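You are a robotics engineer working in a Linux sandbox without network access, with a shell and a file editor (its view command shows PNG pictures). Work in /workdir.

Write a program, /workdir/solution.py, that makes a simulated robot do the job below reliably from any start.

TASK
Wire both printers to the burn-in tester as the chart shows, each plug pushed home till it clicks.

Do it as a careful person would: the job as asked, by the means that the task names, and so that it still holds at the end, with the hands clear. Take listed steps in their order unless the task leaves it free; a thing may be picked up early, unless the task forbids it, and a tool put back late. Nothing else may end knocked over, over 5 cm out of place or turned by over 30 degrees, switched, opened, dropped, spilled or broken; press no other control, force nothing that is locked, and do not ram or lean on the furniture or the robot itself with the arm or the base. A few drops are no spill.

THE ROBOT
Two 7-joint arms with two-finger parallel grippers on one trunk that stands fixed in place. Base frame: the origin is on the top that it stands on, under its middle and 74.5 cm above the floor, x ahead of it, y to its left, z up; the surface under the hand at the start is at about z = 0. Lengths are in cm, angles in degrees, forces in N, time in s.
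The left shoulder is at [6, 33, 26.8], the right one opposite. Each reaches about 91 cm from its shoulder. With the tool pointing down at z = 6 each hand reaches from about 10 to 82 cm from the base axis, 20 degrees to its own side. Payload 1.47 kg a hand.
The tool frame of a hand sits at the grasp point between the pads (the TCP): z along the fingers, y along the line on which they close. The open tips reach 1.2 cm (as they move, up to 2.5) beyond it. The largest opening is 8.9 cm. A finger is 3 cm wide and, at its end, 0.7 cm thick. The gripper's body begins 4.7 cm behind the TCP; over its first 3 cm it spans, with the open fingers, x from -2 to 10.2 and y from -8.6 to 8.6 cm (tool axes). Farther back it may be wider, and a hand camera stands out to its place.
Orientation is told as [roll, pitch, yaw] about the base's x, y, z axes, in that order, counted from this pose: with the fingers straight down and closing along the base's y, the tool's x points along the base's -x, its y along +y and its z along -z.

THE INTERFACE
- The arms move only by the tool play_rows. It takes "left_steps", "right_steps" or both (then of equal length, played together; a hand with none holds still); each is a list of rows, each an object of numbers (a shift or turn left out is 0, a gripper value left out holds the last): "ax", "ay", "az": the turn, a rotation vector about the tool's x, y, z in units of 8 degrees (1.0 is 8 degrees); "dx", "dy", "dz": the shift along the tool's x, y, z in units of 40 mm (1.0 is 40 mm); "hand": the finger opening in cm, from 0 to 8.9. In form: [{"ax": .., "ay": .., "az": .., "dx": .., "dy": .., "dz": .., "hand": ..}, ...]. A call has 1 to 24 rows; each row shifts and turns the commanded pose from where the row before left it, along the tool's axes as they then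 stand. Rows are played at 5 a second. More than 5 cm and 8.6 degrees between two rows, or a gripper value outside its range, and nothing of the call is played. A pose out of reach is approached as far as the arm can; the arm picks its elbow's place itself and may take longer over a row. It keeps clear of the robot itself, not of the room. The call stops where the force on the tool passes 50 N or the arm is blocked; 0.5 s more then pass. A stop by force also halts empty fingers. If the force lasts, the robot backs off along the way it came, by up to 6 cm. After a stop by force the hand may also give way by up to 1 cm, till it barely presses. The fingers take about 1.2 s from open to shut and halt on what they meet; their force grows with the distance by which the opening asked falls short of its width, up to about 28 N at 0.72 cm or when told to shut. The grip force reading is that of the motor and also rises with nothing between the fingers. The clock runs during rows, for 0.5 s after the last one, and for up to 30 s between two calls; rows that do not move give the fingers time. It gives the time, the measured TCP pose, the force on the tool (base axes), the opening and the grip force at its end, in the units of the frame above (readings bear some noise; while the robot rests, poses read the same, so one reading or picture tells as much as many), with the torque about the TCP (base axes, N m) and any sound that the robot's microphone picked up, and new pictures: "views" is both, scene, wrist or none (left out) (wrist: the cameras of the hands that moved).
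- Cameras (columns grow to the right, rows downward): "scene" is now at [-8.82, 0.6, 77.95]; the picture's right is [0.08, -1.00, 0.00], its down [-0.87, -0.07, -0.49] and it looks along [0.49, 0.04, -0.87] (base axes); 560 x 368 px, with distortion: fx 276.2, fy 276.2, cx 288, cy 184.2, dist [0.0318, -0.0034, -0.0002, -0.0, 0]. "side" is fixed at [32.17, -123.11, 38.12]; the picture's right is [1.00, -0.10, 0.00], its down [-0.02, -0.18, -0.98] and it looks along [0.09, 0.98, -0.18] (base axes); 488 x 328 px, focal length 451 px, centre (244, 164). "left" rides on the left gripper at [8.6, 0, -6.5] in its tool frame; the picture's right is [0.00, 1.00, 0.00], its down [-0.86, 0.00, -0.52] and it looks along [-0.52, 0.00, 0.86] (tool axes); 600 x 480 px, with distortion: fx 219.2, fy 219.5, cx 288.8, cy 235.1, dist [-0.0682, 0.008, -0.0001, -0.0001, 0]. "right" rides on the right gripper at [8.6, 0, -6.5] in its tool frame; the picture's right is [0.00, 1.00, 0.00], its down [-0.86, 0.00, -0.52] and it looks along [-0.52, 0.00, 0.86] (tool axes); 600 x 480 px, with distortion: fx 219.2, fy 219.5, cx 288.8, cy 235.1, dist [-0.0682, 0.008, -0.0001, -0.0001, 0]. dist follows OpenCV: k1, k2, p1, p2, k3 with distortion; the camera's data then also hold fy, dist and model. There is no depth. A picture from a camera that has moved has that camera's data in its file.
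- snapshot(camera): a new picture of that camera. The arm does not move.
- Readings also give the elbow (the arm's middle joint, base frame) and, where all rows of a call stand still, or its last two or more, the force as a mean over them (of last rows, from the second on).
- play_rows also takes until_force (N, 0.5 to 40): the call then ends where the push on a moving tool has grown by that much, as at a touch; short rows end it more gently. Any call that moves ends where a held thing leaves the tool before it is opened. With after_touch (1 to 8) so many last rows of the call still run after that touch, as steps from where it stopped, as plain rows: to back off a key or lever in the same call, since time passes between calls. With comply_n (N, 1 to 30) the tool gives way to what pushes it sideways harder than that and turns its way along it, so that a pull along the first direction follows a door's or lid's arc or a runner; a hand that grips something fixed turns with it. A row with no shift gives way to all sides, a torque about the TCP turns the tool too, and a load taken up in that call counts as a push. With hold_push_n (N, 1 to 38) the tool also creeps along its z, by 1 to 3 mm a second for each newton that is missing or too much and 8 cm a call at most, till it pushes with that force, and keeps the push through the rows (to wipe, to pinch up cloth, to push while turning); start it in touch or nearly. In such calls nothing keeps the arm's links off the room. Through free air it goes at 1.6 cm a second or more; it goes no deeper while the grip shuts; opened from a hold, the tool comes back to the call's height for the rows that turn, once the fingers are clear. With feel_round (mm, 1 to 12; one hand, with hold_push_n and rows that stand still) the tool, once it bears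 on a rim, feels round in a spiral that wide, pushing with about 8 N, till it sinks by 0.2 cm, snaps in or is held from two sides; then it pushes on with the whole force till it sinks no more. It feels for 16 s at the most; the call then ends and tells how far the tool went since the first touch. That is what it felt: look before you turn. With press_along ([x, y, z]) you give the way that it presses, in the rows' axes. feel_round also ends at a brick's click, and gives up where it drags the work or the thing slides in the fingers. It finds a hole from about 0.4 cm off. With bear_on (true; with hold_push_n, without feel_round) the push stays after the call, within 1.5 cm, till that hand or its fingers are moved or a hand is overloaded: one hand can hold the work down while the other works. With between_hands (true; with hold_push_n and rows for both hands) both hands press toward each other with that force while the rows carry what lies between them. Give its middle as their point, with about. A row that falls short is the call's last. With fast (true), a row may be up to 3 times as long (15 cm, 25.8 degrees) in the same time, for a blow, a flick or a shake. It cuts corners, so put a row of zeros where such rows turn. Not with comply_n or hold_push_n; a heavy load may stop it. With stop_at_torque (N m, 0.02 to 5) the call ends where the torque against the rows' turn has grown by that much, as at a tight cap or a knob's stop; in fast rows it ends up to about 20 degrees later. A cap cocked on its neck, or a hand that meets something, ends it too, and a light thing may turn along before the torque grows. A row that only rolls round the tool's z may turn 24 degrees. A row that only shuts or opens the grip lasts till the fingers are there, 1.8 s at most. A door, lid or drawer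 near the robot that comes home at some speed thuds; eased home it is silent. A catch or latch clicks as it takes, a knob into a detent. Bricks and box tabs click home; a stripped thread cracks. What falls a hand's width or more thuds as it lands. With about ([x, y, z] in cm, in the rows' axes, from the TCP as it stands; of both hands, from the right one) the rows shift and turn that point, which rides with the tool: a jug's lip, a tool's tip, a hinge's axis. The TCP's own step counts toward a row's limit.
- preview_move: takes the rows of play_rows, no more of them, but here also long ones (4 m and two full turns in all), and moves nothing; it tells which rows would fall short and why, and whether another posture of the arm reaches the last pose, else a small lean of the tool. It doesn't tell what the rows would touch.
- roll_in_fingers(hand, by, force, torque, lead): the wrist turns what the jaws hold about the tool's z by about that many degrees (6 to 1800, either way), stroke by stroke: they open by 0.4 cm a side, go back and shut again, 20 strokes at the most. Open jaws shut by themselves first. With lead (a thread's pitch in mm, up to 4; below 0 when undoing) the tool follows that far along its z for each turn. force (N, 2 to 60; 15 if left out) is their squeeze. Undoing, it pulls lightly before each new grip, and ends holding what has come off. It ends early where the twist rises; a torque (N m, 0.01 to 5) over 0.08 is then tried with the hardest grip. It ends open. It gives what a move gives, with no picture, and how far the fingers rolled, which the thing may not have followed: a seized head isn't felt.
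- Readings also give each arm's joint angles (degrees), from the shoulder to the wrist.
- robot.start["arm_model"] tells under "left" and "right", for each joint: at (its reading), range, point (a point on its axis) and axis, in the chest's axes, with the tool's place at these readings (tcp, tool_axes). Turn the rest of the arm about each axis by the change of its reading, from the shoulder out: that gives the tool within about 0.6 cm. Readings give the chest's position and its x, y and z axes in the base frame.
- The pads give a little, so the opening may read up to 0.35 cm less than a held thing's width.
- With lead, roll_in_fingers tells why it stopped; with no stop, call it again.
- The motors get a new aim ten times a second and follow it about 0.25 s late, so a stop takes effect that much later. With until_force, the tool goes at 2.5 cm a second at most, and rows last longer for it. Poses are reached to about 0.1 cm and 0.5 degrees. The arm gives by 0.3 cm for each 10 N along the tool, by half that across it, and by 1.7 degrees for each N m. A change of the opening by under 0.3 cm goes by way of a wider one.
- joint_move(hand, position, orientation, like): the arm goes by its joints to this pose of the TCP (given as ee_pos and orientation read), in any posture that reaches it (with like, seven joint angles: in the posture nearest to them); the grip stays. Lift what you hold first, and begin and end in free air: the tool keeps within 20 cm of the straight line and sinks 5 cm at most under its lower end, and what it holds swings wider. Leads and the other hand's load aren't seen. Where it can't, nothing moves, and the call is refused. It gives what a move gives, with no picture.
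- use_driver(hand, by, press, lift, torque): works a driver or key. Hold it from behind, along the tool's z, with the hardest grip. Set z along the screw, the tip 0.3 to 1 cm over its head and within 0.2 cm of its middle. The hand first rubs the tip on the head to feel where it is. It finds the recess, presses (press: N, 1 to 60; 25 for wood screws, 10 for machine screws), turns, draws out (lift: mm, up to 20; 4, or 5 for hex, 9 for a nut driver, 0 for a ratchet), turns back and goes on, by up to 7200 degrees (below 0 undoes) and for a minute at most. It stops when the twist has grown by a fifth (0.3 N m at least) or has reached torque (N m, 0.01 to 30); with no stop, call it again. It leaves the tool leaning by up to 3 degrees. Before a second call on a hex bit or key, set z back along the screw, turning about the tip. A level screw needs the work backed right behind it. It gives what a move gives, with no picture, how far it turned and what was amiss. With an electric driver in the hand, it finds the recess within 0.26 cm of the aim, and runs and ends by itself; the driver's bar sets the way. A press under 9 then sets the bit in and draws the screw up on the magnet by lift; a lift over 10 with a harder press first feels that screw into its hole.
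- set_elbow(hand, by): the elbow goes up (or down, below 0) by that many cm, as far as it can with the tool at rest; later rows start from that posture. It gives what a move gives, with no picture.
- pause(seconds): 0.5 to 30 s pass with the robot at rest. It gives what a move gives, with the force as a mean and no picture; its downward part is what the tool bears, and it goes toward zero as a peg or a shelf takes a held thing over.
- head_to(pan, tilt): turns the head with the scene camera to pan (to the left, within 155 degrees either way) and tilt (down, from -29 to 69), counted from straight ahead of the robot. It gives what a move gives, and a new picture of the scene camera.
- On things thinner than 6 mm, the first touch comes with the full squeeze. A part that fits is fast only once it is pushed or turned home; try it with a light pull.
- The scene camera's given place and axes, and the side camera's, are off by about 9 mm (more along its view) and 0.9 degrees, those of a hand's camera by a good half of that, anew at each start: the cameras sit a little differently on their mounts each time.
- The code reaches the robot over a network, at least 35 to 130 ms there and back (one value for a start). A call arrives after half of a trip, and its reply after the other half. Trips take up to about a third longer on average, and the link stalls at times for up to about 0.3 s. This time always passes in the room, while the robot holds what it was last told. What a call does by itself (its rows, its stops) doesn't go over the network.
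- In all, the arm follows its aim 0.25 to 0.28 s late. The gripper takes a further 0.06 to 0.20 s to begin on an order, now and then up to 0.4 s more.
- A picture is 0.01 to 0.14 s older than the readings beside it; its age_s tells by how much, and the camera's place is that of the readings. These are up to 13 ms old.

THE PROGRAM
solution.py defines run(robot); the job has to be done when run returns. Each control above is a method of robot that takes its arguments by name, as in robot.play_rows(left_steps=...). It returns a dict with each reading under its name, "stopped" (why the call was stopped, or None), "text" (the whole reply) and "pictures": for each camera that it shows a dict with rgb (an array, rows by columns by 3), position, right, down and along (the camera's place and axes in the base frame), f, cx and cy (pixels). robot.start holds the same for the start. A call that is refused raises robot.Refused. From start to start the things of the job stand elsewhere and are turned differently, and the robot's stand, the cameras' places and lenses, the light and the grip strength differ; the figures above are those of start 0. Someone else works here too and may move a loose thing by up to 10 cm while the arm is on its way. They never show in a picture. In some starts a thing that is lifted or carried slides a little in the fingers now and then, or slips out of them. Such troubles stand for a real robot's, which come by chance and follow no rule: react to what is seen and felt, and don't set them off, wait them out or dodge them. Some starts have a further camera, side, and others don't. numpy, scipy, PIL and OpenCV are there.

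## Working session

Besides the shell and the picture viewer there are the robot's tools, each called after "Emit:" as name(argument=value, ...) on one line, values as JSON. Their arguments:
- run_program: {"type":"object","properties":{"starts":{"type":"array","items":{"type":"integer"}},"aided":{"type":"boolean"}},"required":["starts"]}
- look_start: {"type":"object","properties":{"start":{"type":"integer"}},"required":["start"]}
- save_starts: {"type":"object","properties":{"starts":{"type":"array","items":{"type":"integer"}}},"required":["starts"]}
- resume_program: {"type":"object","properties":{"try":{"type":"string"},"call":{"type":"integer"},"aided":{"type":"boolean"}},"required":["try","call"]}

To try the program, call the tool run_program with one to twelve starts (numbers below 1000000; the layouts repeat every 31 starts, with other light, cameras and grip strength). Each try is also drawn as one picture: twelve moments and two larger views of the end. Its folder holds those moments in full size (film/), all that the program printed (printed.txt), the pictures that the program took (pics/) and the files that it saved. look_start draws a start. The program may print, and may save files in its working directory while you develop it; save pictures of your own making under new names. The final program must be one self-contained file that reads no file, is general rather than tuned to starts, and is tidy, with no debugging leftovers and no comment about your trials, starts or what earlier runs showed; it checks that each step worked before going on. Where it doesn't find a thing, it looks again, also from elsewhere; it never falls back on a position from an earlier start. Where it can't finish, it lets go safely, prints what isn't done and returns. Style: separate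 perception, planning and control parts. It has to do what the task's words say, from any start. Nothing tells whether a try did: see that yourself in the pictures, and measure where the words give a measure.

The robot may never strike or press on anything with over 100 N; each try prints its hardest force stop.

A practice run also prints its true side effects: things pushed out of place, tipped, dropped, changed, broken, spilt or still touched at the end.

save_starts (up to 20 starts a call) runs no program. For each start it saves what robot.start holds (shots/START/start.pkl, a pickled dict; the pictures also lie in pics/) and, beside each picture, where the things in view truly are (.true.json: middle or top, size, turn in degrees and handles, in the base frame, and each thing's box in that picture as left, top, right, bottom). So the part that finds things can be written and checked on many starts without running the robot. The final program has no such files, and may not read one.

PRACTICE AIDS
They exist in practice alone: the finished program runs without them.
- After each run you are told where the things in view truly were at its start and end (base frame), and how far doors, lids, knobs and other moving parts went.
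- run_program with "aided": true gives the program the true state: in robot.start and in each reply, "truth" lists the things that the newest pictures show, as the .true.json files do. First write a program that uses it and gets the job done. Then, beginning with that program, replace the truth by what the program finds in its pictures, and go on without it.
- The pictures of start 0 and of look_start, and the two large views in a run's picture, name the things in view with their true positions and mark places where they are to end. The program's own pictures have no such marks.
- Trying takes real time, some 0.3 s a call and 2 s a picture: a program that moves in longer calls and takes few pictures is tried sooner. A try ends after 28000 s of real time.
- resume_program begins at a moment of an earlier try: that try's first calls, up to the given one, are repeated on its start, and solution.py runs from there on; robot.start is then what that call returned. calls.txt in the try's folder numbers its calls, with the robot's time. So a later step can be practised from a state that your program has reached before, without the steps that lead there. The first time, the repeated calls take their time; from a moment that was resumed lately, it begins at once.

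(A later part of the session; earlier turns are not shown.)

```bash
cd /workdir && wc -l src/*.py && cat src/a_head.py && cat src/f_job.py
```

```text
  116 src/a_head.py
  288 src/b_station.py
  341 src/c_leads.py
  395 src/d_plan.py
  127 src/e_control.py
  400 src/f_job.py
 1667 total
"""Wire two receipt printers to a burn-in tester as the chart behind it shows.

Perception finds the sockets, reads the chart and models the leads from the
hand cameras.  Planning picks the next plug so that no loose plug gets buried
under a hanging lead.  Control picks each plug up and pushes it home.
Lengths are in cm, angles in degrees, forces in N, all in the base frame.
"""
import itertools
from collections import Counter
from dataclasses import dataclass, replace
from functools import lru_cache

import cv2
import numpy as np
from scipy import ndimage, sparse
from scipy.optimize import least_squares
from scipy.sparse.csgraph import dijkstra
from scipy.spatial.distance import cdist
from scipy.spatial.transform import Rotation

# ----------------------------------------------------------------------------
# The things of the job and the robot
# ----------------------------------------------------------------------------

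POWER, DATA = "power", "data"
KINDS = (POWER, DATA)

BODY_LENGTH = 2.8                            # moulded body of a plug
BODY_HEIGHT = 1.3
BODY_WIDTH = {POWER: 1.3, DATA: 1.5}
PIN_LENGTH = {POWER: 1.0, DATA: 1.25}        # metal part ahead of the body
BOOT_LENGTH = 1.0                            # strain relief behind the body
CABLE_LENGTH = 33.5
CABLE_RADIUS = 0.2

SOCKET_HEIGHT = 4.2
SOCKET_SIZE = {POWER: (0.66, 0.66), DATA: (1.3, 0.9)}
CHANNEL_GAP, PRINTER_GAP = 3.2, 4.8          # from a power socket to its data socket
DEVICE_HEIGHT = 12.0
ROW_HALF_WIDTH = 28.0                        # of the tester with a printer on each side
PLATE_RIM = 1.5                              # of the plates that the printers are screwed to

FINGER_REACH = 2.52                          # tips beyond the TCP, nearly shut
FINGER_WIDTH = 3.0
PAD_THICKNESS = 0.7
WRIST_LENGTH = 24.7                          # from the wrist to the TCP
SHOULDERS = {"left": np.array([6.0, 33.0]), "right": np.array([6.0, -33.0])}
INWARD = {"left": -1, "right": 1}            # the sign of y toward the other arm
CAMERA_PLACE = (8.6, 0.0, -6.5)              # in the tool's frame
LINK_ROWS = 330                              # from this picture row on, the links may show

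UP = np.array([0.0, 0.0, 1.0])
TOOL_DOWN = np.diag([-1.0, 1.0, -1.0])


class Trouble(Exception):
    """A step did not work."""


def turn(roll=0.0, pitch=0.0, yaw=0.0):
    """Rotation about the base's x, y and z axes, in that order."""
    return Rotation.from_euler("xyz", [roll, pitch, yaw], degrees=True).as_matrix()


def tool_axes(roll=0.0, pitch=0.0, yaw=0.0):
    """The tool's axes (as columns) at an orientation as the robot tells it."""
    return turn(roll, pitch, yaw) @ TOOL_DOWN


def heading(vector):
    return float(np.degrees(np.arctan2(vector[1], vector[0])))


def unit(vector):
    return vector / max(np.linalg.norm(vector), 1e-9)


def distance(a, b):
    return float(np.linalg.norm(np.subtract(a, b)))


@dataclass
class Pose:
    """A place and three axes (the columns of `axes`)."""
    place: np.ndarray
    axes: np.ndarray

    def to_base(self, points):
        return self.place + np.asarray(points, float) @ self.axes.T

    def to_local(self, points):
        return (np.asarray(points, float) - self.place) @ self.axes

    def times(self, other):
        return Pose(self.to_base(other.place), self.axes @ other.axes)

    def inverse(self):
        return Pose(-self.place @ self.axes, self.axes.T)

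    def shifted(self, vector):
        return Pose(self.place + vector, self.axes)

    def nudged(self, change):
        """Shifted and turned (rotation vector, radians) along its own axes."""
        return self.times(Pose(np.asarray(change[:3], float),
                               Rotation.from_rotvec(change[3:]).as_matrix()))

    @property
    def ahead(self):
        return self.axes[:, 0]

    @property
    def left(self):
        return self.axes[:, 1]


# ----------------------------------------------------------------------------
# Control: the job
# ----------------------------------------------------------------------------

# Tool poses as (x, y, z, roll, pitch, yaw), in the base frame.
READY = {"left": (44, 24, 28, 0, 0, 30), "right": (36, -12, 28, 0, 0, -10)}
FIRST_LOOKS = [(27, -4, 20, 0, -30, 0), (24, 4, 16, 0, -25, 0), (24, -12, 16, 0, -25, 0), (22, -4, 22, 0, -30, 0)]

# Tool poses in the frame of the tester's front, for the right arm; the left arm mirrors them.
REST = (-6, 0, 25, 0, 0, 0)
SOCKET_VIEWS = [(-10, 0, 17, 0, -25, 0), (-9, 0, 10, 25, -20, 0), (-8, -14, 10, 0, -15, -15),
                (-9, -7, 10, 0, -15, -35), (-9, 0, 10, -25, -20, 0), (-9, 9, 10, 0, -15, -50),
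                (-8, 19, 9, 0, -28, 0), (-9, 10, 10, 0, -15, 30), (-10, 0, 10, 0, 15, 0), (-7, 4, 12, 0, -45, 0)]
CHART_VIEWS = [(-4, 0, 26, 0, -70, 0), (-6, -8, 22, 0, -75, 10), (-8, 6, 28, 0, -65, -8)]
SURVEY_VIEWS = [(-4, 23, 19, 18, 17, 0), (-13, 7, 21, 0, 12, 0), (-9, 0, 18, 0, -15, 0),
                (-13, -7, 21, 0, 12, 0), (-4, -23, 19, -18, 17, 0)]
WIDER_VIEWS = [(-13, 18, 21, 20, 12, 0), (-3, 0, 19, 0, 25, 0), (-13, -23, 21, -20, 12, 0)]
FLANK_VIEWS = [(3, -40, 20, 0, 15, 0), (-8, -38, 19, 0, 0, 0)]
VIEW_SHIFTS = [(0, 3, 0), (2, -3, 2), (-2, 0, -1)]

TRAVEL_HEIGHT = 17.0         # of the TCP: the fingers pass over the devices
FREE_HEIGHT = 23.0           # a plugged-in lead does not reach so high
AIM_LIFTS = (0, 0.5, -0.4)   # of the aim at a socket, for a plug that sits askew in the fingers
SEATING_FORCE = 22.0
MOST_GAP = 0.08              # a plug that is seen to stand out farther is pressed once more
MOST_ROUNDS = 36


def pose_of(values):
    return Pose(np.array(values[:3], float), tool_axes(*values[3:]))


class Job:
    """Works one plug at a time: survey the bench, choose a plug, connect it."""

    def __init__(self, robot):
        self.robot = robot
        readings = dict(robot.start)
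        self.left, self.right = Arm(robot, "left", readings), Arm(robot, "right", readings)
        self.working = self.left                 # the other arm is parked
        self.wall = mat_left_edge(View(robot.start["pictures"]["scene"]))
        self.front = self.wiring = None
        self.homes = {}                          # {socket: the pose of a plug that is home in it}
        self.clicked = set()                     # the sockets in which a plug has clicked
        self.seated = set()                      # those in which it was last seen to be home
        self.pressed = set()                     # those whose plug has been pressed once more
        self.known = {}                          # the leads as they were last seen for sure
        self.failures = Counter()                # for each socket, the rounds that went wrong,
        self.missed = Counter()                  # the grasps in a row that did not get its plug,
        self.drags = Counter()                   # how often its plug was drawn out by the cable,
        self.tries = Counter()                   # and how often each hand has set about it
        self.view_shifts = itertools.cycle(VIEW_SHIFTS)

    # -- moving about -----------------------------------------------------------

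    def travel(self, arm, goal, **options):
        """Go to a pose over the top of the devices."""
        arm.go(*[at_height(pose, max(pose.place[2], TRAVEL_HEIGHT)) for pose in (arm.pose, goal)], goal, **options)

    def relax(self, arm):
        """Bring a twisted arm back to its plain posture."""
        if arm.twisted:
            rest = viewpoints(arm.hand, self.front.times(pose_of(REST)))[0]
            arm.move(at_height(arm.pose, rest.place[2]), rest)
            if arm.twisted:
                arm.untwist(rest)

    def park(self, arm):
        middle = self.front.place[1]
        place = np.array([50, middle + 45] if arm is self.left else [42, min(middle - 46, -52)])
        yaw = heading(place - SHOULDERS[arm.hand]) - 40 * INWARD[arm.hand]
        self.relax(arm)
        self.travel(arm, pose_of((*place, 20, 0, 0, yaw)), opening=3.0)

    def take_over(self, arm):
        if arm is not self.working:
            self.park(self.working)
            self.working = arm

    def visit(self, arm, stations, shift=(0, 0, 0)):
        """Take an arm's camera as near as it gets to each station; yields at each stop."""
        self.take_over(arm)
        self.relax(arm)
        side = INWARD[arm.hand]
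        for values in stations:
            wanted = self.front.times(pose_of(np.multiply(values, [1, side, 1, side, 1, side])).shifted(shift))
            poses = [pose for pose in viewpoints(arm.hand, wanted) if clear_of_wall(arm.hand, pose, self.wall)
                     and clear_of_devices(pose.shifted(2.5 * self.front.ahead), 3.0, self.front)]
            pose = next((pose for pose in poses[:8] if arm.reaches(pose)), None)
            if pose is not None:
                self.travel(arm, pose, opening=3.0, within=12.0)
                yield

    # -- getting to know the station ----------------------------------------------

    def prepare(self):
        """Find the sockets, calibrate both hand cameras on them, and read labels and chart."""
        for arm in (self.left, self.right):
            arm.untwist(pose_of(READY[arm.hand]))
        rough = Calibration(self.find_sockets(), {})
        self.front = front_frame(rough.pairs)
        pictures = {"right": []}
        for shift in [(0, 0, 0)] + VIEW_SHIFTS:
            pictures["right"] += [self.right.picture() for _ in self.visit(self.right, SOCKET_VIEWS, shift)]
            found = calibrate(pictures, rough)
            names = found and read_names([View(picture, found.mounts["right"]) for picture in pictures["right"]], found.pairs)
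            if names and set(names) == {"black", "white", "A", "B", "C"}:
                break
        else:
            raise Trouble("the sockets and their labels are not seen well enough")
        self.adopt(found, names)
        self.wiring = self.read_wiring()
        pictures["left"] = [self.left.picture() for _ in self.visit(self.left, SOCKET_VIEWS)]
        self.adopt(calibrate(pictures, found) or found, names)

    def find_sockets(self):
        for look in FIRST_LOOKS:
            self.right.go(pose_of(look))
            pairs = find_socket_pairs(View(self.right.picture()))
            if [is_channel(pair) for pair in pairs] == [False, True, True, True, False]:
                return pairs
        raise Trouble("the sockets of the tester and the printers are not found")

    def adopt(self, calibration, names):
        for arm in (self.left, self.right):
            arm.mount = calibration.mounts.get(arm.hand)
        self.front = front_frame(calibration.pairs)
        self.homes = {(name, kind): Pose(place - BODY_LENGTH / 2 * self.front.ahead, self.front.axes)
                      for name, pair in zip(names, calibration.pairs) for kind, place in zip(KINDS, pair)}

    def read_wiring(self):
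        for _ in self.visit(self.right, CHART_VIEWS):
            wiring = read_chart(self.right.look(), self.front)
            if wiring:
                return wiring
        self.park(self.right)
        reply = self.robot.head_to(pan=heading(self.front.to_base([23, 0, 0])), tilt=45)
        wiring = read_chart(View(reply["pictures"]["scene"]), self.front)
        if not wiring:
            raise Trouble("the chart cannot be read")
        return wiring

    # -- looking at the leads -------------------------------------------------------

    def views_from(self, arm, stations, shift=(0, 0, 0)):
        from_inside = INWARD[arm.hand] * self.front.to_local(arm.pose.place)[1] > 0
        stations = sorted(stations, key=lambda values: values[1], reverse=bool(from_inside))
        return [arm.look() for _ in self.visit(arm, stations, shift)] if arm.mount is not None else []

    def survey(self):
        """Model the bench; where something is not found, look again from more places."""
        homes = {socket: self.homes[socket] for socket in self.clicked}
        bench = model_bench(self.views_from(self.right, SURVEY_VIEWS), self.front, homes, self.known)
        if not bench.complete:
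            shift = next(self.view_shifts)
            views = (self.views_from(self.right, SURVEY_VIEWS + WIDER_VIEWS + FLANK_VIEWS, shift)
                     + self.views_from(self.left, FLANK_VIEWS, shift))
            bench = max(model_bench(views, self.front, homes, self.known), bench,
                        key=lambda model: len(model.plugs) + sum(model.sure.values()))
        self.known.update({kind: bench.leads[kind] for kind in KINDS if bench.sure[kind]})
        self.seated = {plug.socket for plug in bench.plugs}
        return bench

    # -- one plug -------------------------------------------------------------------

    def first_possible(self, options):
        """Of some (cost, arm, tool poses, way), the arm and the way of the cheapest that can be done."""
        options = [option for option in options if option[1].mount is not None
                   and all(clear_of_wall(option[1].hand, pose, self.wall) and in_range(option[1].hand, pose)
                           for pose in option[2])]
        for _, arm, poses, way in sorted(options, key=lambda option: option[0] + 0.3 * (option[1] is self.left))[:12]:
            self.take_over(arm)
            if arm.reaches(*poses):
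                return arm, way
        return None, None

    def choose_grasp(self, step, bench):
        """The arm and the grasp that suit this move best, and None; or, where no arm can take
        the plug straight to its socket, an arm, a grasp and a spot to fetch the plug to."""
        home, options = self.homes[step.socket], []
        spot = free_spot(step.plug, bench, step.plug.pose.place, home, self.front)
        ways = [(0.0, LEANS[0], None), (1.0, LEANS[1], None), (10.0, LEANS[0], spot), (10.0, FETCH_LEAN, spot)]
        for arm, best, (cost, lean, goal) in itertools.product((self.left, self.right), step.grasps, ways):
            grasp = replace(best, lean=lean)
            held = grasp.held(grasp.tool())
            start = grasp.tool(grasp.leave).times(held)
            route = (setting_down(start, goal) if goal else
                     carry_route(start, home, step.plug.kind, self.front) + [home.shifted(home.ahead)])
            tools = [raised(grasp.tool(), 9), grasp.tool(grasp.slide), grasp.tool()] + held_along(route, held)
            cost += 3 * grasp.cost + strain(arm.hand, grasp.tool(), tools[-1]) + self.tries[arm.hand, step.socket]
            if grasp.fits(self.front):
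                options.append((cost, arm, tools, (grasp, goal)))
        arm, way = self.first_possible(options)
        if arm is None:
            raise Trouble("neither arm reaches the plug")
        self.tries[arm.hand, step.socket] += 1
        return arm, *way

    def look_closely(self, arm, step, chosen, bench):
        """Measure the plug anew from just above it, and plan the grasp on that."""
        self.travel(arm, raised(chosen.tool(), 9), opening=3.5)
        views = [arm.look()]
        arm.go(raised(chosen.tool(), 5.2))
        views.append(arm.look())
        pose, bare = fit_plug(views, step.plug.kind, chosen.plug, FLAT)
        if max(bare, default=1.0) > 0.25 or distance(pose.place, step.plug.pose.place) > 1.0:
            raise Trouble("the plug is no longer where it was")
        near = bench.cables[np.linalg.norm(bench.cables - pose.place, axis=1) < 10]
        others = [other for other in bench.plugs if other is not step.plug]
        grasps = plan_grasps(Plug(step.plug.kind, pose), others, near[still_coloured(views, near)],
                             self.front, chosen.lean)
        if not grasps:
            raise Trouble("there is no room for the fingers at the plug")
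        return min(grasps, key=lambda grasp: grasp.cost + 0.04 * abs(grasp.twist - chosen.twist))

    def pick(self, arm, kind, grasp):
        """Take hold of a plug; gives its pose in the tool's frame."""
        landing = grasp.tool(grasp.slide)
        arm.go(raised(landing, 5.0), opening=grasp.opening)
        arm.settle(raised(landing, 5.0), within=0.12)
        if not arm.feel_to(landing, grasp.tool(), force=9):
            raise Trouble("the fingers met something on their way to the plug")
        arm.settle(grasp.tool(), within=0.1)
        arm.grip()
        self.check_grip(arm, kind)
        return grasp.held(arm.pose)

    @staticmethod
    def check_grip(arm, kind):
        if abs(arm.width - BODY_WIDTH[kind]) > 0.3:
            raise Trouble(f"the fingers stand at {arm.width:.1f} cm, which is not on the plug")

    def push_home(self, arm, kind, goal):
        """Push the held plug in till it clicks; the tool is then at about `goal`."""
        ahead = self.front.ahead
        for lift in AIM_LIFTS:
            start = goal.shifted(lift * UP - (PIN_LENGTH[kind] + 0.5) * ahead)
            arm.go(start, stride=1.5, until_force=12)
            self.check_grip(arm, kind)
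            arm.settle(start)
            arm.heard = ""
            arm.move(goal.shifted(lift * UP + 0.9 * ahead), stride=0.15, until_force=16)
            if "snap" not in arm.heard and (goal.place - arm.pose.place) @ ahead < 0.7:
                arm.press(ahead, 27, rows=10)
            if "snap" not in arm.heard:
                arm.press(ahead, 27, rows=3, feel_round=5)
            if "snap" in arm.heard:
                return
            arm.go(arm.pose.shifted((start.place - arm.pose.place) @ ahead * ahead), stride=0.4, until_force=35)
        raise Trouble("the plug did not click home")

    def seat(self, arm):
        """Press the held plug in firmly and release it; then take back the aim, which the push has led ahead."""
        arm.press(self.front.ahead, SEATING_FORCE, rows=5)
        arm.release()
        arm.move(arm.pose.shifted(-1.8 * self.front.ahead))

    @staticmethod
    def put_down(arm, held, spot):
        lifted, over, lying = held_along(setting_down(arm.pose.times(held), spot), held)
        if arm.reaches(lifted, over, lying) and arm.move(lifted, over, stride=2.0, until_force=12):
            arm.move(lying, stride=0.5, until_force=6)

    def let_go(self, arm):
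        """Open the fingers and rise higher than a lead reaches; shed one that hangs on them."""
        arm.release()
        low = raised(arm.pose, 5)
        arm.move(low, stride=1.5, until_force=15)
        for back in (6, 12, 16):
            if arm.move(at_height(arm.pose, FREE_HEIGHT), until_force=6):
                return
            arm.move(at_height(low, 9), low.shifted(-back * self.front.ahead), opening=6.0, until_force=8)

    def connect(self, step, bench):
        """Pick a plug up and push it home in its socket, or fetch it nearer to that."""
        self.missed[step.socket] += 1
        arm, grasp, spot = self.choose_grasp(step, bench)
        grasp = self.look_closely(arm, step, grasp, bench)
        kind, home, held = step.plug.kind, self.homes[step.socket], None
        try:
            held = self.pick(arm, kind, grasp)
            self.missed[step.socket] = 0
            self.clicked.discard(step.plug.socket)
            leaving = grasp.tool(grasp.leave)
            route = held_along(carry_route(leaving.times(held), home, kind, self.front), held)
            arm.go(leaving, route[0], stride=1.0, until_force=35 if grasp.plug.place[2] > 3 else 15)
            if spot:
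                self.put_down(arm, held, spot)
                step.plug.pose, step.plug.socket = spot, None
                return
            arm.go(*route[1:], stride=2.0, until_force=12)
            self.push_home(arm, kind, home.times(held.inverse()))
            self.clicked.add(step.socket)
            step.plug.pose, step.plug.socket = home, step.socket
            self.seat(arm)
        except Trouble:
            if held and arm.width > 0.2:
                self.put_down(arm, held, free_spot(step.plug, bench, arm.pose.place, home, self.front))
            raise
        finally:
            self.let_go(arm)

    def press_again(self, plug, bench):
        """Take hold of a plug that its cable has drawn back a little, and press it in."""
        self.pressed.add(plug.socket)
        grasps = [grasp for grasp in plan_grasps(plug, bench.plugs, bench.cables, self.front)
                  if grasp.twist == 0 and grasp.cost < 1.0]
        arm, grasp = self.first_possible([(strain(arm.hand, grasp.tool(), grasp.tool()), arm,
                                           [raised(grasp.tool(grasp.slide), 5), grasp.tool()], grasp)
                                          for grasp in grasps for arm in (self.left, self.right)])
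        if arm:
            self.travel(arm, raised(grasp.tool(grasp.slide), 5))
            try:
                self.pick(arm, plug.kind, grasp)
                self.seat(arm)
            finally:
                self.let_go(arm)

    def draw_out(self, step, bench):
        """Draw a plug that is hard to grip into the open by its cable; tells whether it was tried."""
        options = [(drag.cost + 0.3 * strain(arm.hand, drag.tool, drag.goal), arm,
                    [drag.tool.shifted(6 * UP), drag.tool, drag.goal], drag)
                   for drag in plan_drags(step.plug, bench, self.front) for arm in (self.left, self.right)]
        arm, drag = self.first_possible(options)
        if arm is None:
            return False
        self.missed[step.socket] = 0
        over = drag.tool.shifted(6 * UP)
        self.travel(arm, over, opening=CABLE_OPENING)
        try:
            arm.settle(over, within=0.12)
            if not arm.feel_to(drag.tool, force=8):
                raise Trouble("the fingers met something on their way to the cable")
            arm.grip()
            arm.move(drag.tool.shifted(0.5 * UP), drag.goal, stride=0.5, until_force=10)
        finally:
            self.let_go(arm)
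        return True

    # -- the whole --------------------------------------------------------------------

    def advance(self, step, bench):
        """Connect a plug, or first make it easier to grip."""
        hard = step.hindrance + 0.6 * self.missed[step.socket] > 1.0 and step.plug.socket is None
        if hard and (self.drags[step.socket] < 3 or not step.grasps):
            self.drags[step.socket] += 1
            if self.draw_out(step, bench):
                return
        if not step.grasps:
            raise Trouble("there is no room for the fingers at the plug")
        self.connect(step, bench)

    def wire(self):
        """Connect plugs till a survey shows each lead in the sockets that the chart names."""
        for _ in range(MOST_ROUNDS):
            socket = None
            try:
                bench = self.survey()
                targets = assign_sockets(bench, self.wiring, self.homes)
                if sum(plug.socket == target for plug, target in targets.items()) == 8:
                    shy = [plug for plug in targets if plug.gap > MOST_GAP and plug.socket not in self.pressed]
                    if not shy:
                        return
                    socket = shy[0].socket
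                    self.press_again(shy[0], bench)
                    continue
                steps = plan_steps(bench, targets, self.homes, self.front, self.failures)
                if not steps:
                    raise Trouble("the plugs that are left are not found")
                socket = steps[0].socket
                self.advance(steps[0], bench)
            except (Trouble, self.robot.Refused) as trouble:
                self.failures[socket] += 1
                print(f"{' '.join(socket or ['survey'])}: {trouble}; looking again")
                if self.failures[None] > 4:
                    break
        raise Trouble("too many attempts failed")

    def clear_away(self):
        """Take the working hand out of the way, if the station is known."""
        try:
            if self.front:
                self.park(self.working)
        except (Trouble, self.robot.Refused) as trouble:
            print(f"The hand stays above the bench: {trouble}")

    def missing(self):
        names = [name for route in self.wiring.items() for name in route] if self.wiring else []
        return [f"{name} {kind}" for name in names for kind in KINDS if (name, kind) not in self.seated]


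def run(robot):
    job = Job(robot)
    try:
        job.prepare()
        job.wire()
        print("Both printers are wired as the chart shows:", job.wiring)
    except (Trouble, robot.Refused) as trouble:
        print(f"Not finished: {trouble}. Sockets without a plug: {', '.join(job.missing()) or 'not known'}.")
    job.clear_away()
```

```bash
cd /workdir && cat src/e_control.py
```

```text
# ----------------------------------------------------------------------------
# Control: the arms
# ----------------------------------------------------------------------------

STILL = {"dx": 0.0}


def rows_through(start, poses, stride, swing=7.0):
    """Rows that lead the tool in straight lines from `start` through some poses."""
    rows = []
    for goal in poses:
        rotation = Rotation.from_matrix(start.axes.T @ goal.axes).as_rotvec(degrees=True)
        count = int(max(distance(goal.place, start.place) / stride, np.linalg.norm(rotation) / swing)) + 1
        each_turn = Rotation.from_rotvec(rotation / count, degrees=True).as_matrix()
        axes = start.axes
        for _ in range(count):
            shift = (goal.place - start.place) @ axes / count
            values = np.r_[shift / 4, rotation / count / 8]
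            rows.append(dict(zip(("dx", "dy", "dz", "ax", "ay", "az"), map(float, values))))
            axes = axes @ each_turn
        start = goal
    return rows


class Arm:
    """One arm with its gripper and camera.  `readings` is shared by both arms."""

    def __init__(self, robot, hand, readings):
        self.robot, self.hand, self.readings = robot, hand, readings
        self.mount = None        # of the camera, once it is calibrated
        self.heard = ""
        self.gripping = False

    def reading(self, name):
        return np.array(self.readings[f"{self.hand}_{name}"], float)

    @property
    def pose(self):
        return Pose(self.reading("ee_pos"), tool_axes(*self.reading("orientation")))

    @property
    def width(self):
        return float(self.reading("gripper_width"))

    @property
    def twisted(self):
        """Whether the elbow has swung far out, or the wrist has gone round the other way."""
        joints = self.reading("joint angles")
        return abs(joints[2]) > 35 or joints[6] > 0

    def note(self, reply):
        self.readings.clear()
        self.readings.update(reply)
        self.heard += str(reply.get("heard") or "")

    def play(self, rows, **options):
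        """Play rows; tells whether they all ran."""
        for first in range(0, len(rows), 24):
            self.note(self.robot.play_rows(**{f"{self.hand}_steps": rows[first:first + 24]}, **options))
            if self.readings["stopped"]:
                return False
        return True

    def move(self, *poses, stride=4.0, opening=None, **options):
        rows = rows_through(self.pose, poses, stride) + [STILL, STILL]
        if opening is not None:
            rows[0] = {**rows[0], "hand": float(opening)}
        return self.play(rows, **options)

    def go(self, *poses, within=1.5, **options):
        """Move through free air, and make sure of having got there."""
        for way in (poses, poses[-1:]):
            if not self.move(*way, **options):
                raise Trouble(f"the {self.hand} arm was held up ({self.readings['stopped']})")
            if distance(self.pose.place, poses[-1].place) < within:
                return
        raise Trouble(f"the {self.hand} arm fell short")

    def feel_to(self, *poses, force):
        """Go slowly till something is touched; tells whether the tool got to the last pose."""
        self.move(*poses, stride=0.5, until_force=force)
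        return distance(self.pose.place, poses[-1].place) < 0.3

    def settle(self, pose, within=0.07):
        """Correct what friction in the joints leaves of the way to a pose."""
        for _ in range(4):
            if distance(self.pose.place, pose.place) < within:
                return
            self.move(pose)

    def press(self, direction, force, rows, **options):
        """Bear on what the tool touches, along a direction of the base frame."""
        self.play([STILL] * rows, hold_push_n=force, press_along=(direction @ self.pose.axes).tolist(), **options)

    def grip(self):
        self.gripping = True
        self.play([{"hand": 0.0}])

    def release(self):
        if self.gripping:
            self.play([{"hand": max(self.width + 0.8, 2.0)}])
        self.gripping = False

    def reaches(self, *poses):
        rows = rows_through(self.pose, poses, stride=400.0, swing=400.0)
        return "every row is in reach" in self.robot.preview_move(**{f"{self.hand}_steps": rows})["text"]

    def picture(self):
        return self.robot.snapshot(camera=self.hand)["pictures"][self.hand]

    def look(self):
        view = View(self.picture(), self.mount)
        view.mask_gripper(self.pose, self.width)
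        return view

    def untwist(self, pose):
        """Go by the joints to a pose high above everything, and end with the elbow up."""
        _, bearing, slack = wrist_of(self.hand, pose)
        orientation = Rotation.from_matrix(pose.axes @ TOOL_DOWN).as_euler("xyz", degrees=True)
        try:
            self.note(self.robot.joint_move(hand=self.hand, position=pose.place.tolist(),
                                            orientation=orientation.tolist(),
                                            like=[bearing, 0, 0, 110, 0, 80, slack - 180]))
        except self.robot.Refused:
            self.go(pose)
```

```bash
cd /workdir && cat src/d_plan.py
```

```text
# ----------------------------------------------------------------------------
# Planning: how to take hold of a plug
# ----------------------------------------------------------------------------

LEANS = (10.0, 5.0)          # of the tool, away from the pin: keeps its body off the devices
FETCH_LEAN = -12.0           # takes the wrist out, to fetch a plug that lies near the arm's foot
TIP_HEIGHT = 0.12            # of the fingers' lowest corner over a held plug's underside
SHOULDER_MARGIN = 0.35       # of the fingers behind the front of a held plug's body
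CABLE_OPENING = 1.8          # of the fingers as they come down round a cable
CARRY_HEIGHT = 6.8           # of a carried plug: clear of the leads that hang in sockets


def hold_on(pose, lean=LEANS[0]):
    """Where the tool stands when it holds a plug that has this pose."""
    corners = np.array([[side * FINGER_WIDTH / 2, 0, -FINGER_REACH] for side in (-1, 1)]) @ turn(pitch=-lean).T
    place = [BODY_LENGTH / 2 - SHOULDER_MARGIN - corners[:, 0].max(), 0,
             TIP_HEIGHT - BODY_HEIGHT / 2 - corners[:, 2].min()]
    return pose.times(Pose(np.array(place), tool_axes(pitch=-lean)))


def levelled(pose):
    """A plug's pose without its roll, and without more pitch than its height allows."""
    lift = pose.place[2] - BODY_HEIGHT / 2
    if lift < 0.12:
        return Pose(np.r_[pose.place[:2], BODY_HEIGHT / 2], turn(yaw=heading(pose.ahead)))
    steepest = min(np.degrees((lift + 0.1) / (BODY_LENGTH / 2)), 25)
    pitch = np.clip(-np.degrees(np.arcsin(pose.ahead[2])), -steepest, steepest)
    return Pose(pose.place, turn(pitch=pitch, yaw=heading(pose.ahead)))


def hand_outline(opening):
    """Corners of the fingers, the links, the body and the camera, in the tool's frame."""
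    half, edge = opening / 2, FINGER_WIDTH / 2
    sections = [(edge, half + PAD_THICKNESS, FINGER_REACH), (edge, half + 2.0, -1.0),
                (edge, 5.8, -4.5), (edge, 6.5, -7.5), (3.0, 2.5, -7.7)]
    return np.array([(i * x, j * y, z) for x, y, z in sections for i in (-1, 1) for j in np.linspace(-1, 1, 7)]
                    + [(10.5, j * 2.5, -4.7) for j in (-1, 1)])


def clear_of_devices(tool, opening, front):
    depth, side, height = front.to_local(tool.to_base(hand_outline(opening))).T
    return not np.any((depth > -0.25) & (np.abs(side) < ROW_HALF_WIDTH + PLATE_RIM) & (height < DEVICE_HEIGHT + 0.5))


def at_height(pose, height):
    return pose.shifted((height - pose.place[2]) * UP)


def raised(tool, height):
    return tool.shifted(-height * tool.axes[:, 2])


@dataclass
class Grasp:
    """The open fingers come down at `slide` along a plug's axis and slide from there to
    the plug.  Shut, they draw it to `leave`, where nothing lies over it, and rise."""
    plug: Pose
    opening: float
    twist: float             # of the tool against the plug, which the fingers turn into line
    slide: float
    leave: float
    lean: float = LEANS[0]
    cost: float = 0.0

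    def tool(self, along=0.0):
        tool = hold_on(Pose(self.plug.place, turn(yaw=self.twist) @ self.plug.axes), self.lean)
        lowest = tool.to_base(hand_outline(self.opening))[:, 2].min()
        return tool.shifted(max(TIP_HEIGHT - lowest, 0) * UP + along * unit(self.plug.ahead * [1, 1, 0]))

    def fits(self, front):
        return all(clear_of_devices(self.tool(along), self.opening, front) for along in (0, self.slide, self.leave))

    def held(self, tool):
        """The plug's pose in the tool's frame, once the fingers have shut with the tool there."""
        along, _, down = tool.to_local(self.plug.place)
        return Pose(np.array([along, 0.0, down]), tool_axes(pitch=-self.lean).T)


def covered_area(points):
    """The area of the ground plan that some points of the grid take up."""
    return len(np.unique(np.rint(points[:, :2] / CELL), axis=0)) * CELL ** 2


def in_way_of_fingers(tool, opening, points, margin=0.2):
    """Which points lie under a finger, and which between the fingers, as they come down."""
    x, y, z = tool.to_local(points).T
    thickness = np.where(z > FINGER_REACH - 1.3, PAD_THICKNESS, 2 * PAD_THICKNESS)
    passed = (np.abs(x) < FINGER_WIDTH / 2 + margin) & (z < FINGER_REACH + 0.45)
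    between = passed & (np.abs(y) < opening / 2 - margin)
    return passed & ~between & (np.abs(y) < opening / 2 + thickness + margin), between


def grasp_cost(grasp, cables, bodies):
    """How much the cables and the other plugs' bodies hinder a grasp."""
    hanging = cables[:, 2] > 1.0
    beside = np.abs(grasp.plug.to_local(cables)[:, 1]) > 0.45
    above = cables[:, 2] > grasp.plug.place[2] + 0.7
    landing, halfway, tool = (grasp.tool(part * grasp.slide) for part in (1, 0.5, 0))
    under, between = in_way_of_fingers(landing, grasp.opening, cables)
    swept, pinched = in_way_of_fingers(tool, grasp.opening, cables)
    cost = (1.5 * covered_area(cables[hanging & under | above & between])
            + 0.35 * covered_area(cables[~hanging & (under | pinched & beside)])
            + 0.12 * covered_area(cables[swept & ~under]))
    for pose in (landing, halfway, tool):
        cost += 1.5 * covered_area(bodies[np.logical_or(*in_way_of_fingers(pose, grasp.opening, bodies))])
    return cost


def way_out(plug, cables):
    """How far a plug must go backward to come out from under the cables that cross it."""
    x, y, z = plug.pose.to_local(cables).T
    tip = BODY_LENGTH / 2 + PIN_LENGTH[plug.kind]
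    over = (np.abs(y) < 2.0) & (x > -BODY_LENGTH / 2) & (x < tip + 0.5) & (z > 0.4)
    return tip + 1.2 - np.percentile(x[over], 20) if covered_area(cables[over]) > 0.25 else 0.0


def bodies_beside(plug, plugs):
    return np.concatenate([np.zeros((0, 3))] + [other.points() for other in plugs if other is not plug])


def plan_grasps(plug, plugs, cables, front, lean=LEANS[0]):
    """The best grasp of a plug for each twist of the tool, the cheapest first."""
    def near(points):
        return points[np.linalg.norm(points - plug.pose.place, axis=1) < 10]

    cables = near(cables)
    bodies = near(bodies_beside(plug, plugs))
    pose, backing, grasps = levelled(plug.pose), way_out(plug, cables), []
    for twist in (0, -13, 13, -26, 26):
        options = []
        for play, slide in itertools.product((1.2, 0.7, 2.0), (0, -1, 1, -2, 2, -3, 3, -4, 4, -5.5, 5.5)):
            opening = BODY_WIDTH[plug.kind] + play + 4 * abs(np.sin(np.radians(twist)))
            grasp = Grasp(pose, opening, twist, slide, slide if slide > 0 else min(slide, -backing), lean)
            if grasp.fits(front):
                grasp.cost = (grasp_cost(grasp, cables, bodies)
                              + 0.1 * abs(slide) + 0.025 * abs(twist) + 0.1 * abs(play - 1.2))
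                options.append(grasp)
        grasps += sorted(options, key=lambda grasp: grasp.cost)[:1]
    return sorted(grasps, key=lambda grasp: grasp.cost)


def carry_route(start, home, kind, front):
    """Poses of a held plug on its way from `start` to a stand above the front of its socket."""
    route = []
    tip = front.to_local(start.to_base([BODY_LENGTH / 2 + PIN_LENGTH[kind], 0, 0]))
    if tip[0] > -0.6:
        start = start.shifted(-(tip[0] + 1.0) * front.ahead)
        route.append(start)
    lifted = at_height(start, CARRY_HEIGHT)
    route.append(lifted)
    depth = front.to_local(lifted.place)[0]
    if depth > -7 and abs(heading(lifted.ahead @ front.axes)) > 15:
        route.append(lifted.shifted(-(7 + depth) * front.ahead))
    stand = home.shifted(-(PIN_LENGTH[kind] + 1.8) * home.ahead)
    return route + [at_height(stand, CARRY_HEIGHT)]


def held_along(route, held):
    """Where the tool stands as the plug that it holds goes along a route."""
    return [pose.times(held.inverse()) for pose in route]


def setting_down(start, spot):
    """Poses of a held plug on its way from `start` to a spot on the table."""
    return [at_height(start, CARRY_HEIGHT), at_height(spot, CARRY_HEIGHT), spot.shifted(0.1 * UP)]


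def burial(place, points):
    """How badly things at these points, the higher the worse, would crowd a plug: 0 to 1."""
    apart = np.linalg.norm(points[:, :2] - place[:2], axis=1)
    return float(np.max(np.clip((points[:, 2] - 0.8) / 2, 0.15, 1) * np.exp(-(apart / 3.0) ** 2), initial=0.0))


def foreign_points(plug, bench):
    """Points of the other leads' cables, and of all other plugs."""
    cables, own = bench.cables, bench.lead_of(plug).cable
    if own is not None:
        cables = cables[cdist(cables[:, :2], own[:, :2]).min(axis=1) > 0.65]
    return cables, bodies_beside(plug, bench.plugs)


def free_spot(plug, bench, near, home, front):
    """A pose on the table, not far from a place, from which a plug is easily taken to its socket."""
    cables, bodies = foreign_points(plug, bench)
    crowd = np.r_[cables, bodies + 3 * UP]
    mate = bench.lead_of(plug).mate(plug)

    def cost(spot):
        effort = min(strain(hand, hold_on(spot), hold_on(home)) for hand in SHOULDERS)
        pull = max(distance(spot.place, mate.tail) - 0.7 * CABLE_LENGTH, 0) if mate else 0
        return burial(spot.place, crowd) + 0.015 * distance(spot.place, near) + 0.15 * effort + pull

    return min((Pose(front.to_base([depth, front.to_local(near)[1] + side, BODY_HEIGHT / 2]), front.axes)
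                for depth in np.arange(-17.0, -6.0) for side in np.arange(-12.0, 13.0)), key=cost)


@dataclass
class Drag:
    """The fingers pinch a cable at `tool` and draw it, with its plug, to `goal`."""
    tool: Pose
    goal: Pose
    cost: float


def plan_drags(plug, bench, front):
    """Ways to draw a plug out into the open by its cable, the most promising first."""
    lead = bench.lead_of(plug)
    course, mate = lead.course_from(plug), lead.mate(plug)
    if course is None:
        return []
    cables, bodies = foreign_points(plug, bench)
    solid, crowd = np.r_[cables, bodies], np.r_[cables, bodies + 3 * UP]
    arcs = np.r_[0, np.cumsum(np.linalg.norm(np.diff(course, axis=0), axis=1))]
    drags = []
    for i in range(3, min(np.searchsorted(arcs, 18.0), len(course) - 3), 2):
        heights = bench.cables[np.linalg.norm(bench.cables[:, :2] - course[i, :2], axis=1) < 0.5, 2]
        if not len(heights):
            continue
        yaw = (heading(course[i - 2] - course[i + 2]) + 115) % 180 - 115
        tips = max(np.percentile(heights, 30) - 0.6, TIP_HEIGHT)
        tool = Pose(np.r_[course[i, :2], tips + FINGER_REACH], tool_axes(yaw=yaw))
        if not clear_of_devices(tool, CABLE_OPENING, front):
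            continue
        hindered = covered_area(solid[np.logical_or(*in_way_of_fingers(tool, CABLE_OPENING, solid, 0.35))])
        hindered += 0.5 * np.ptp(heights) * (np.ptp(heights) > 1.0)
        for way, length in itertools.product((0, -40, 40, -80, 80), (4.0, 7.0, 10.0)):
            goal = tool.shifted(-length * turn(yaw=way) @ front.ahead + 0.5 * UP)
            taut = mate and mate.socket and distance(goal.place, mate.tail) > CABLE_LENGTH - arcs[i] - 2
            if taut or not clear_of_devices(goal, CABLE_OPENING, front):
                continue
            back = (plug.pose.place - goal.place) * [1, 1, 0]
            trailing = min(distance(course[i], plug.pose.place) + 0.5, np.linalg.norm(back))
            end = goal.place + trailing * unit(back)
            caught = max(burial(tool.place + part * (goal.place - tool.place), crowd) for part in (0.3, 0.6, 1.0))
            cost = (2 * hindered + 2 * burial(end, crowd) + caught + 0.2 * max(front.to_local(end)[0] + 9, 0)
                    + 0.5 * max(3 - distance(end[:2], plug.pose.place[:2]), 0)
                    + 0.004 * abs(heading(back)) + 0.02 * arcs[i] + 0.01 * length)
            drags.append(Drag(tool, goal, cost))
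    return sorted(drags, key=lambda drag: drag.cost)


# ----------------------------------------------------------------------------
# Planning: what suits an arm
# ----------------------------------------------------------------------------

def wrist_of(hand, tool):
    """For an arm with its elbow up: the wrist's distance from the shoulder, its bearing
    (inward counts up), and how far the last joint stands from the gap between its stops."""
    offset = tool.to_base([0, 0, -WRIST_LENGTH])[:2] - SHOULDERS[hand]
    slack = INWARD[hand] * (heading(offset) - heading(tool.left) + 90)
    return float(np.linalg.norm(offset)), INWARD[hand] * heading(offset), (slack + 90) % 360 - 90


def in_range(hand, tool):
    """Whether the arm is neither too short nor too folded for a pose, and the hand is off the robot."""
    parts = tool.to_base([[0, 0, 0], [0, 0, -WRIST_LENGTH]])[:, :2]
    off_robot = tool.place[0] > 13 and cdist(parts, list(SHOULDERS.values())).min() > 16
    return off_robot and 18.5 < wrist_of(hand, tool)[0] < 70.5


def cramp(hand, tool):
    """Above 0 where a pose makes the elbow swing outward and down."""
    radius, _, slack = wrist_of(hand, tool)
    return max(30 - radius, 0) / 5 + max(30 - slack, 0) / 25


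def stretch(hand, tool):
    """Above 0 where the arm is so straight that it gives way sideways as it pushes."""
    return max(wrist_of(hand, tool)[0] - 56, 0) / 6


def strain(hand, pick, place):
    """How ill it suits an arm to take a thing at one pose and to push or leave it at another."""
    return cramp(hand, pick) + cramp(hand, place) + stretch(hand, pick) / 2 + stretch(hand, place)


def clear_of_wall(hand, tool, wall):
    """Whether the hand, the wrist and the swung-out elbow stay off the wall on the left."""
    radius, _, slack = wrist_of(hand, tool)
    elbow = SHOULDERS[hand][1] + np.interp(radius, [10, 20, 35, 50], [28, 17, 10, 0]) + 0.17 * max(35 - slack, 0)
    return max(elbow, tool.to_base([0, 0, -WRIST_LENGTH])[1], tool.place[1] + 3) + 8 < wall


def viewpoints(hand, tool):
    """Tool poses that give the camera about the same view, the best for this arm first."""
    options = []
    for yaw, ahead, side in itertools.product((0, 10, 20, 30, 40), (0, 3, 6), range(-15, 19, 3)):
        camera = tool.to_base(CAMERA_PLACE)
        swing = Pose(camera + [ahead, side, 0], turn(yaw=-INWARD[hand] * yaw))
        pose = swing.times(tool.shifted(-camera))
        if stretch(hand, pose) < 1.3 and in_range(hand, pose):
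            options.append((cramp(hand, pose) ** 2 + yaw / 60 + (ahead + abs(side)) / 6, pose))
    return [pose for _, pose in sorted(options, key=lambda option: option[0])]


# ----------------------------------------------------------------------------
# Planning: which plug goes where, and which goes first
# ----------------------------------------------------------------------------

def assign_sockets(bench, wiring, homes):
    """{plug: socket}: seated plugs stay, and the others keep their order from left to right."""
    def cost(targets):
        return sum(1e6 * (plug.socket not in (None, socket)) + distance(plug.pose.place, homes[socket].place) ** 2
                   for plug, socket in targets.items())

    targets = {}
    for kind, leads in bench.leads.items():
        ends = leads[0].ends + leads[1].ends
        options = [{plug: (name, kind) for plug, name in zip(ends, first + second) if plug}
                   for one, other in itertools.permutations(wiring.items())
                   for first in (one, one[::-1]) for second in (other, other[::-1])]
        targets.update(min(options, key=cost))
    return targets


def lead_course(a, b):
    """Roughly how a lead runs from one plug to the other when they have these poses."""
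    t = np.linspace(0, 1, 30)[:, None]
    tails = [pose.to_base([-BODY_LENGTH / 2 - BOOT_LENGTH, 0, 0]) for pose in (a, b)]
    for pull in np.arange(1.0, 30.0):
        course = ((1 - t) ** 3 * tails[0] + 3 * t * (1 - t) ** 2 * (tails[0] - pull * a.ahead)
                  + t ** 3 * tails[1] + 3 * t ** 2 * (1 - t) * (tails[1] - pull * b.ahead))
        if np.linalg.norm(np.diff(course, axis=0), axis=1).sum() > CABLE_LENGTH:
            break
    return np.r_[[a.place], course - 2.0 * np.sin(np.pi * t) ** 2 * UP, [b.place]]


def crosses(one, other):
    """Whether two lines of points cross, seen from above."""
    def parts(line, points):
        way, offset = np.diff(line[:, :2], axis=0)[:, None], points[None, :, :2] - line[:-1, None, :2]
        side = way[..., 0] * offset[..., 1] > way[..., 1] * offset[..., 0]
        return side[:, :-1] != side[:, 1:]

    return bool(np.any(parts(one, other) & parts(other, one).T))


def outlook(bench, targets, homes):
    """For each plug still to be moved, the least trouble that lies ahead if it goes first:
    plugs that come to lie under hanging leads, and leads that get hooked round each other."""
    todo = [plug for plug, socket in targets.items() if plug.socket != socket]
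    leads = [tuple(lead.ends) for pair in bench.leads.values() for lead in pair if None not in lead.ends]

    @lru_cache(maxsize=None)
    def course(ends, moved):
        return lead_course(*[homes[targets[end]] if end in moved else end.pose for end in ends])

    @lru_cache(maxsize=None)
    def trouble(plug, own, own_moved, ends, moved):
        """What one lead does to the move of a plug: (burial, hooking)."""
        line = course(ends, moved)
        if plug in ends:
            return burial(plug.pose.place, line[:12] if plug is ends[1] else line[-12:]), 0.0
        way = np.array([plug.pose.place, homes[targets[plug]].to_base([-4, 0, 0])])
        hooked = own and (moved or any(end.socket for end in ends)) and crosses(line, way) and crosses(line, course(own, own_moved))
        return burial(plug.pose.place, line), 0.6 * bool(hooked)

    def troubles(plug, moved):
        own = next((ends for ends in leads if plug in ends), ())
        return np.sum([(0.0, 0.0)] + [trouble(plug, own, moved.intersection(own), ends, moved.intersection(ends))
                                      for ends in leads], axis=0)

    @lru_cache(maxsize=None)
    def rest(moved):
        return min((troubles(plug, moved).sum() + rest(moved | {plug}) for plug in todo if plug not in moved), default=0.0)

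    return {plug: troubles(plug, frozenset())[1] + rest(frozenset([plug])) for plug in todo}


@dataclass
class Step:
    plug: Plug
    socket: tuple
    grasps: list
    cost: float

    @property
    def hindrance(self):
        return self.grasps[0].cost if self.grasps else np.inf


def plan_steps(bench, targets, homes, front, failures):
    """The moves that could come next, the most promising first."""
    taken = {plug.socket for plug in bench.plugs}
    steps = []
    for plug, ahead in outlook(bench, targets, homes).items():
        step = Step(plug, targets[plug], plan_grasps(plug, bench.plugs, bench.cables, front), ahead)
        is_first = all(other.socket is None for other in bench.plugs if other.kind == plug.kind)
        step.cost += 0.4 * np.tanh(step.hindrance) + 0.6 * failures[step.socket]
        step.cost += 0.0 if bench.sure[plug.kind] or is_first else 5.0
        if step.socket not in taken and (plug.socket is None or bench.sure[plug.kind]):
            steps.append(step)
    return sorted(steps, key=lambda step: step.cost)
```

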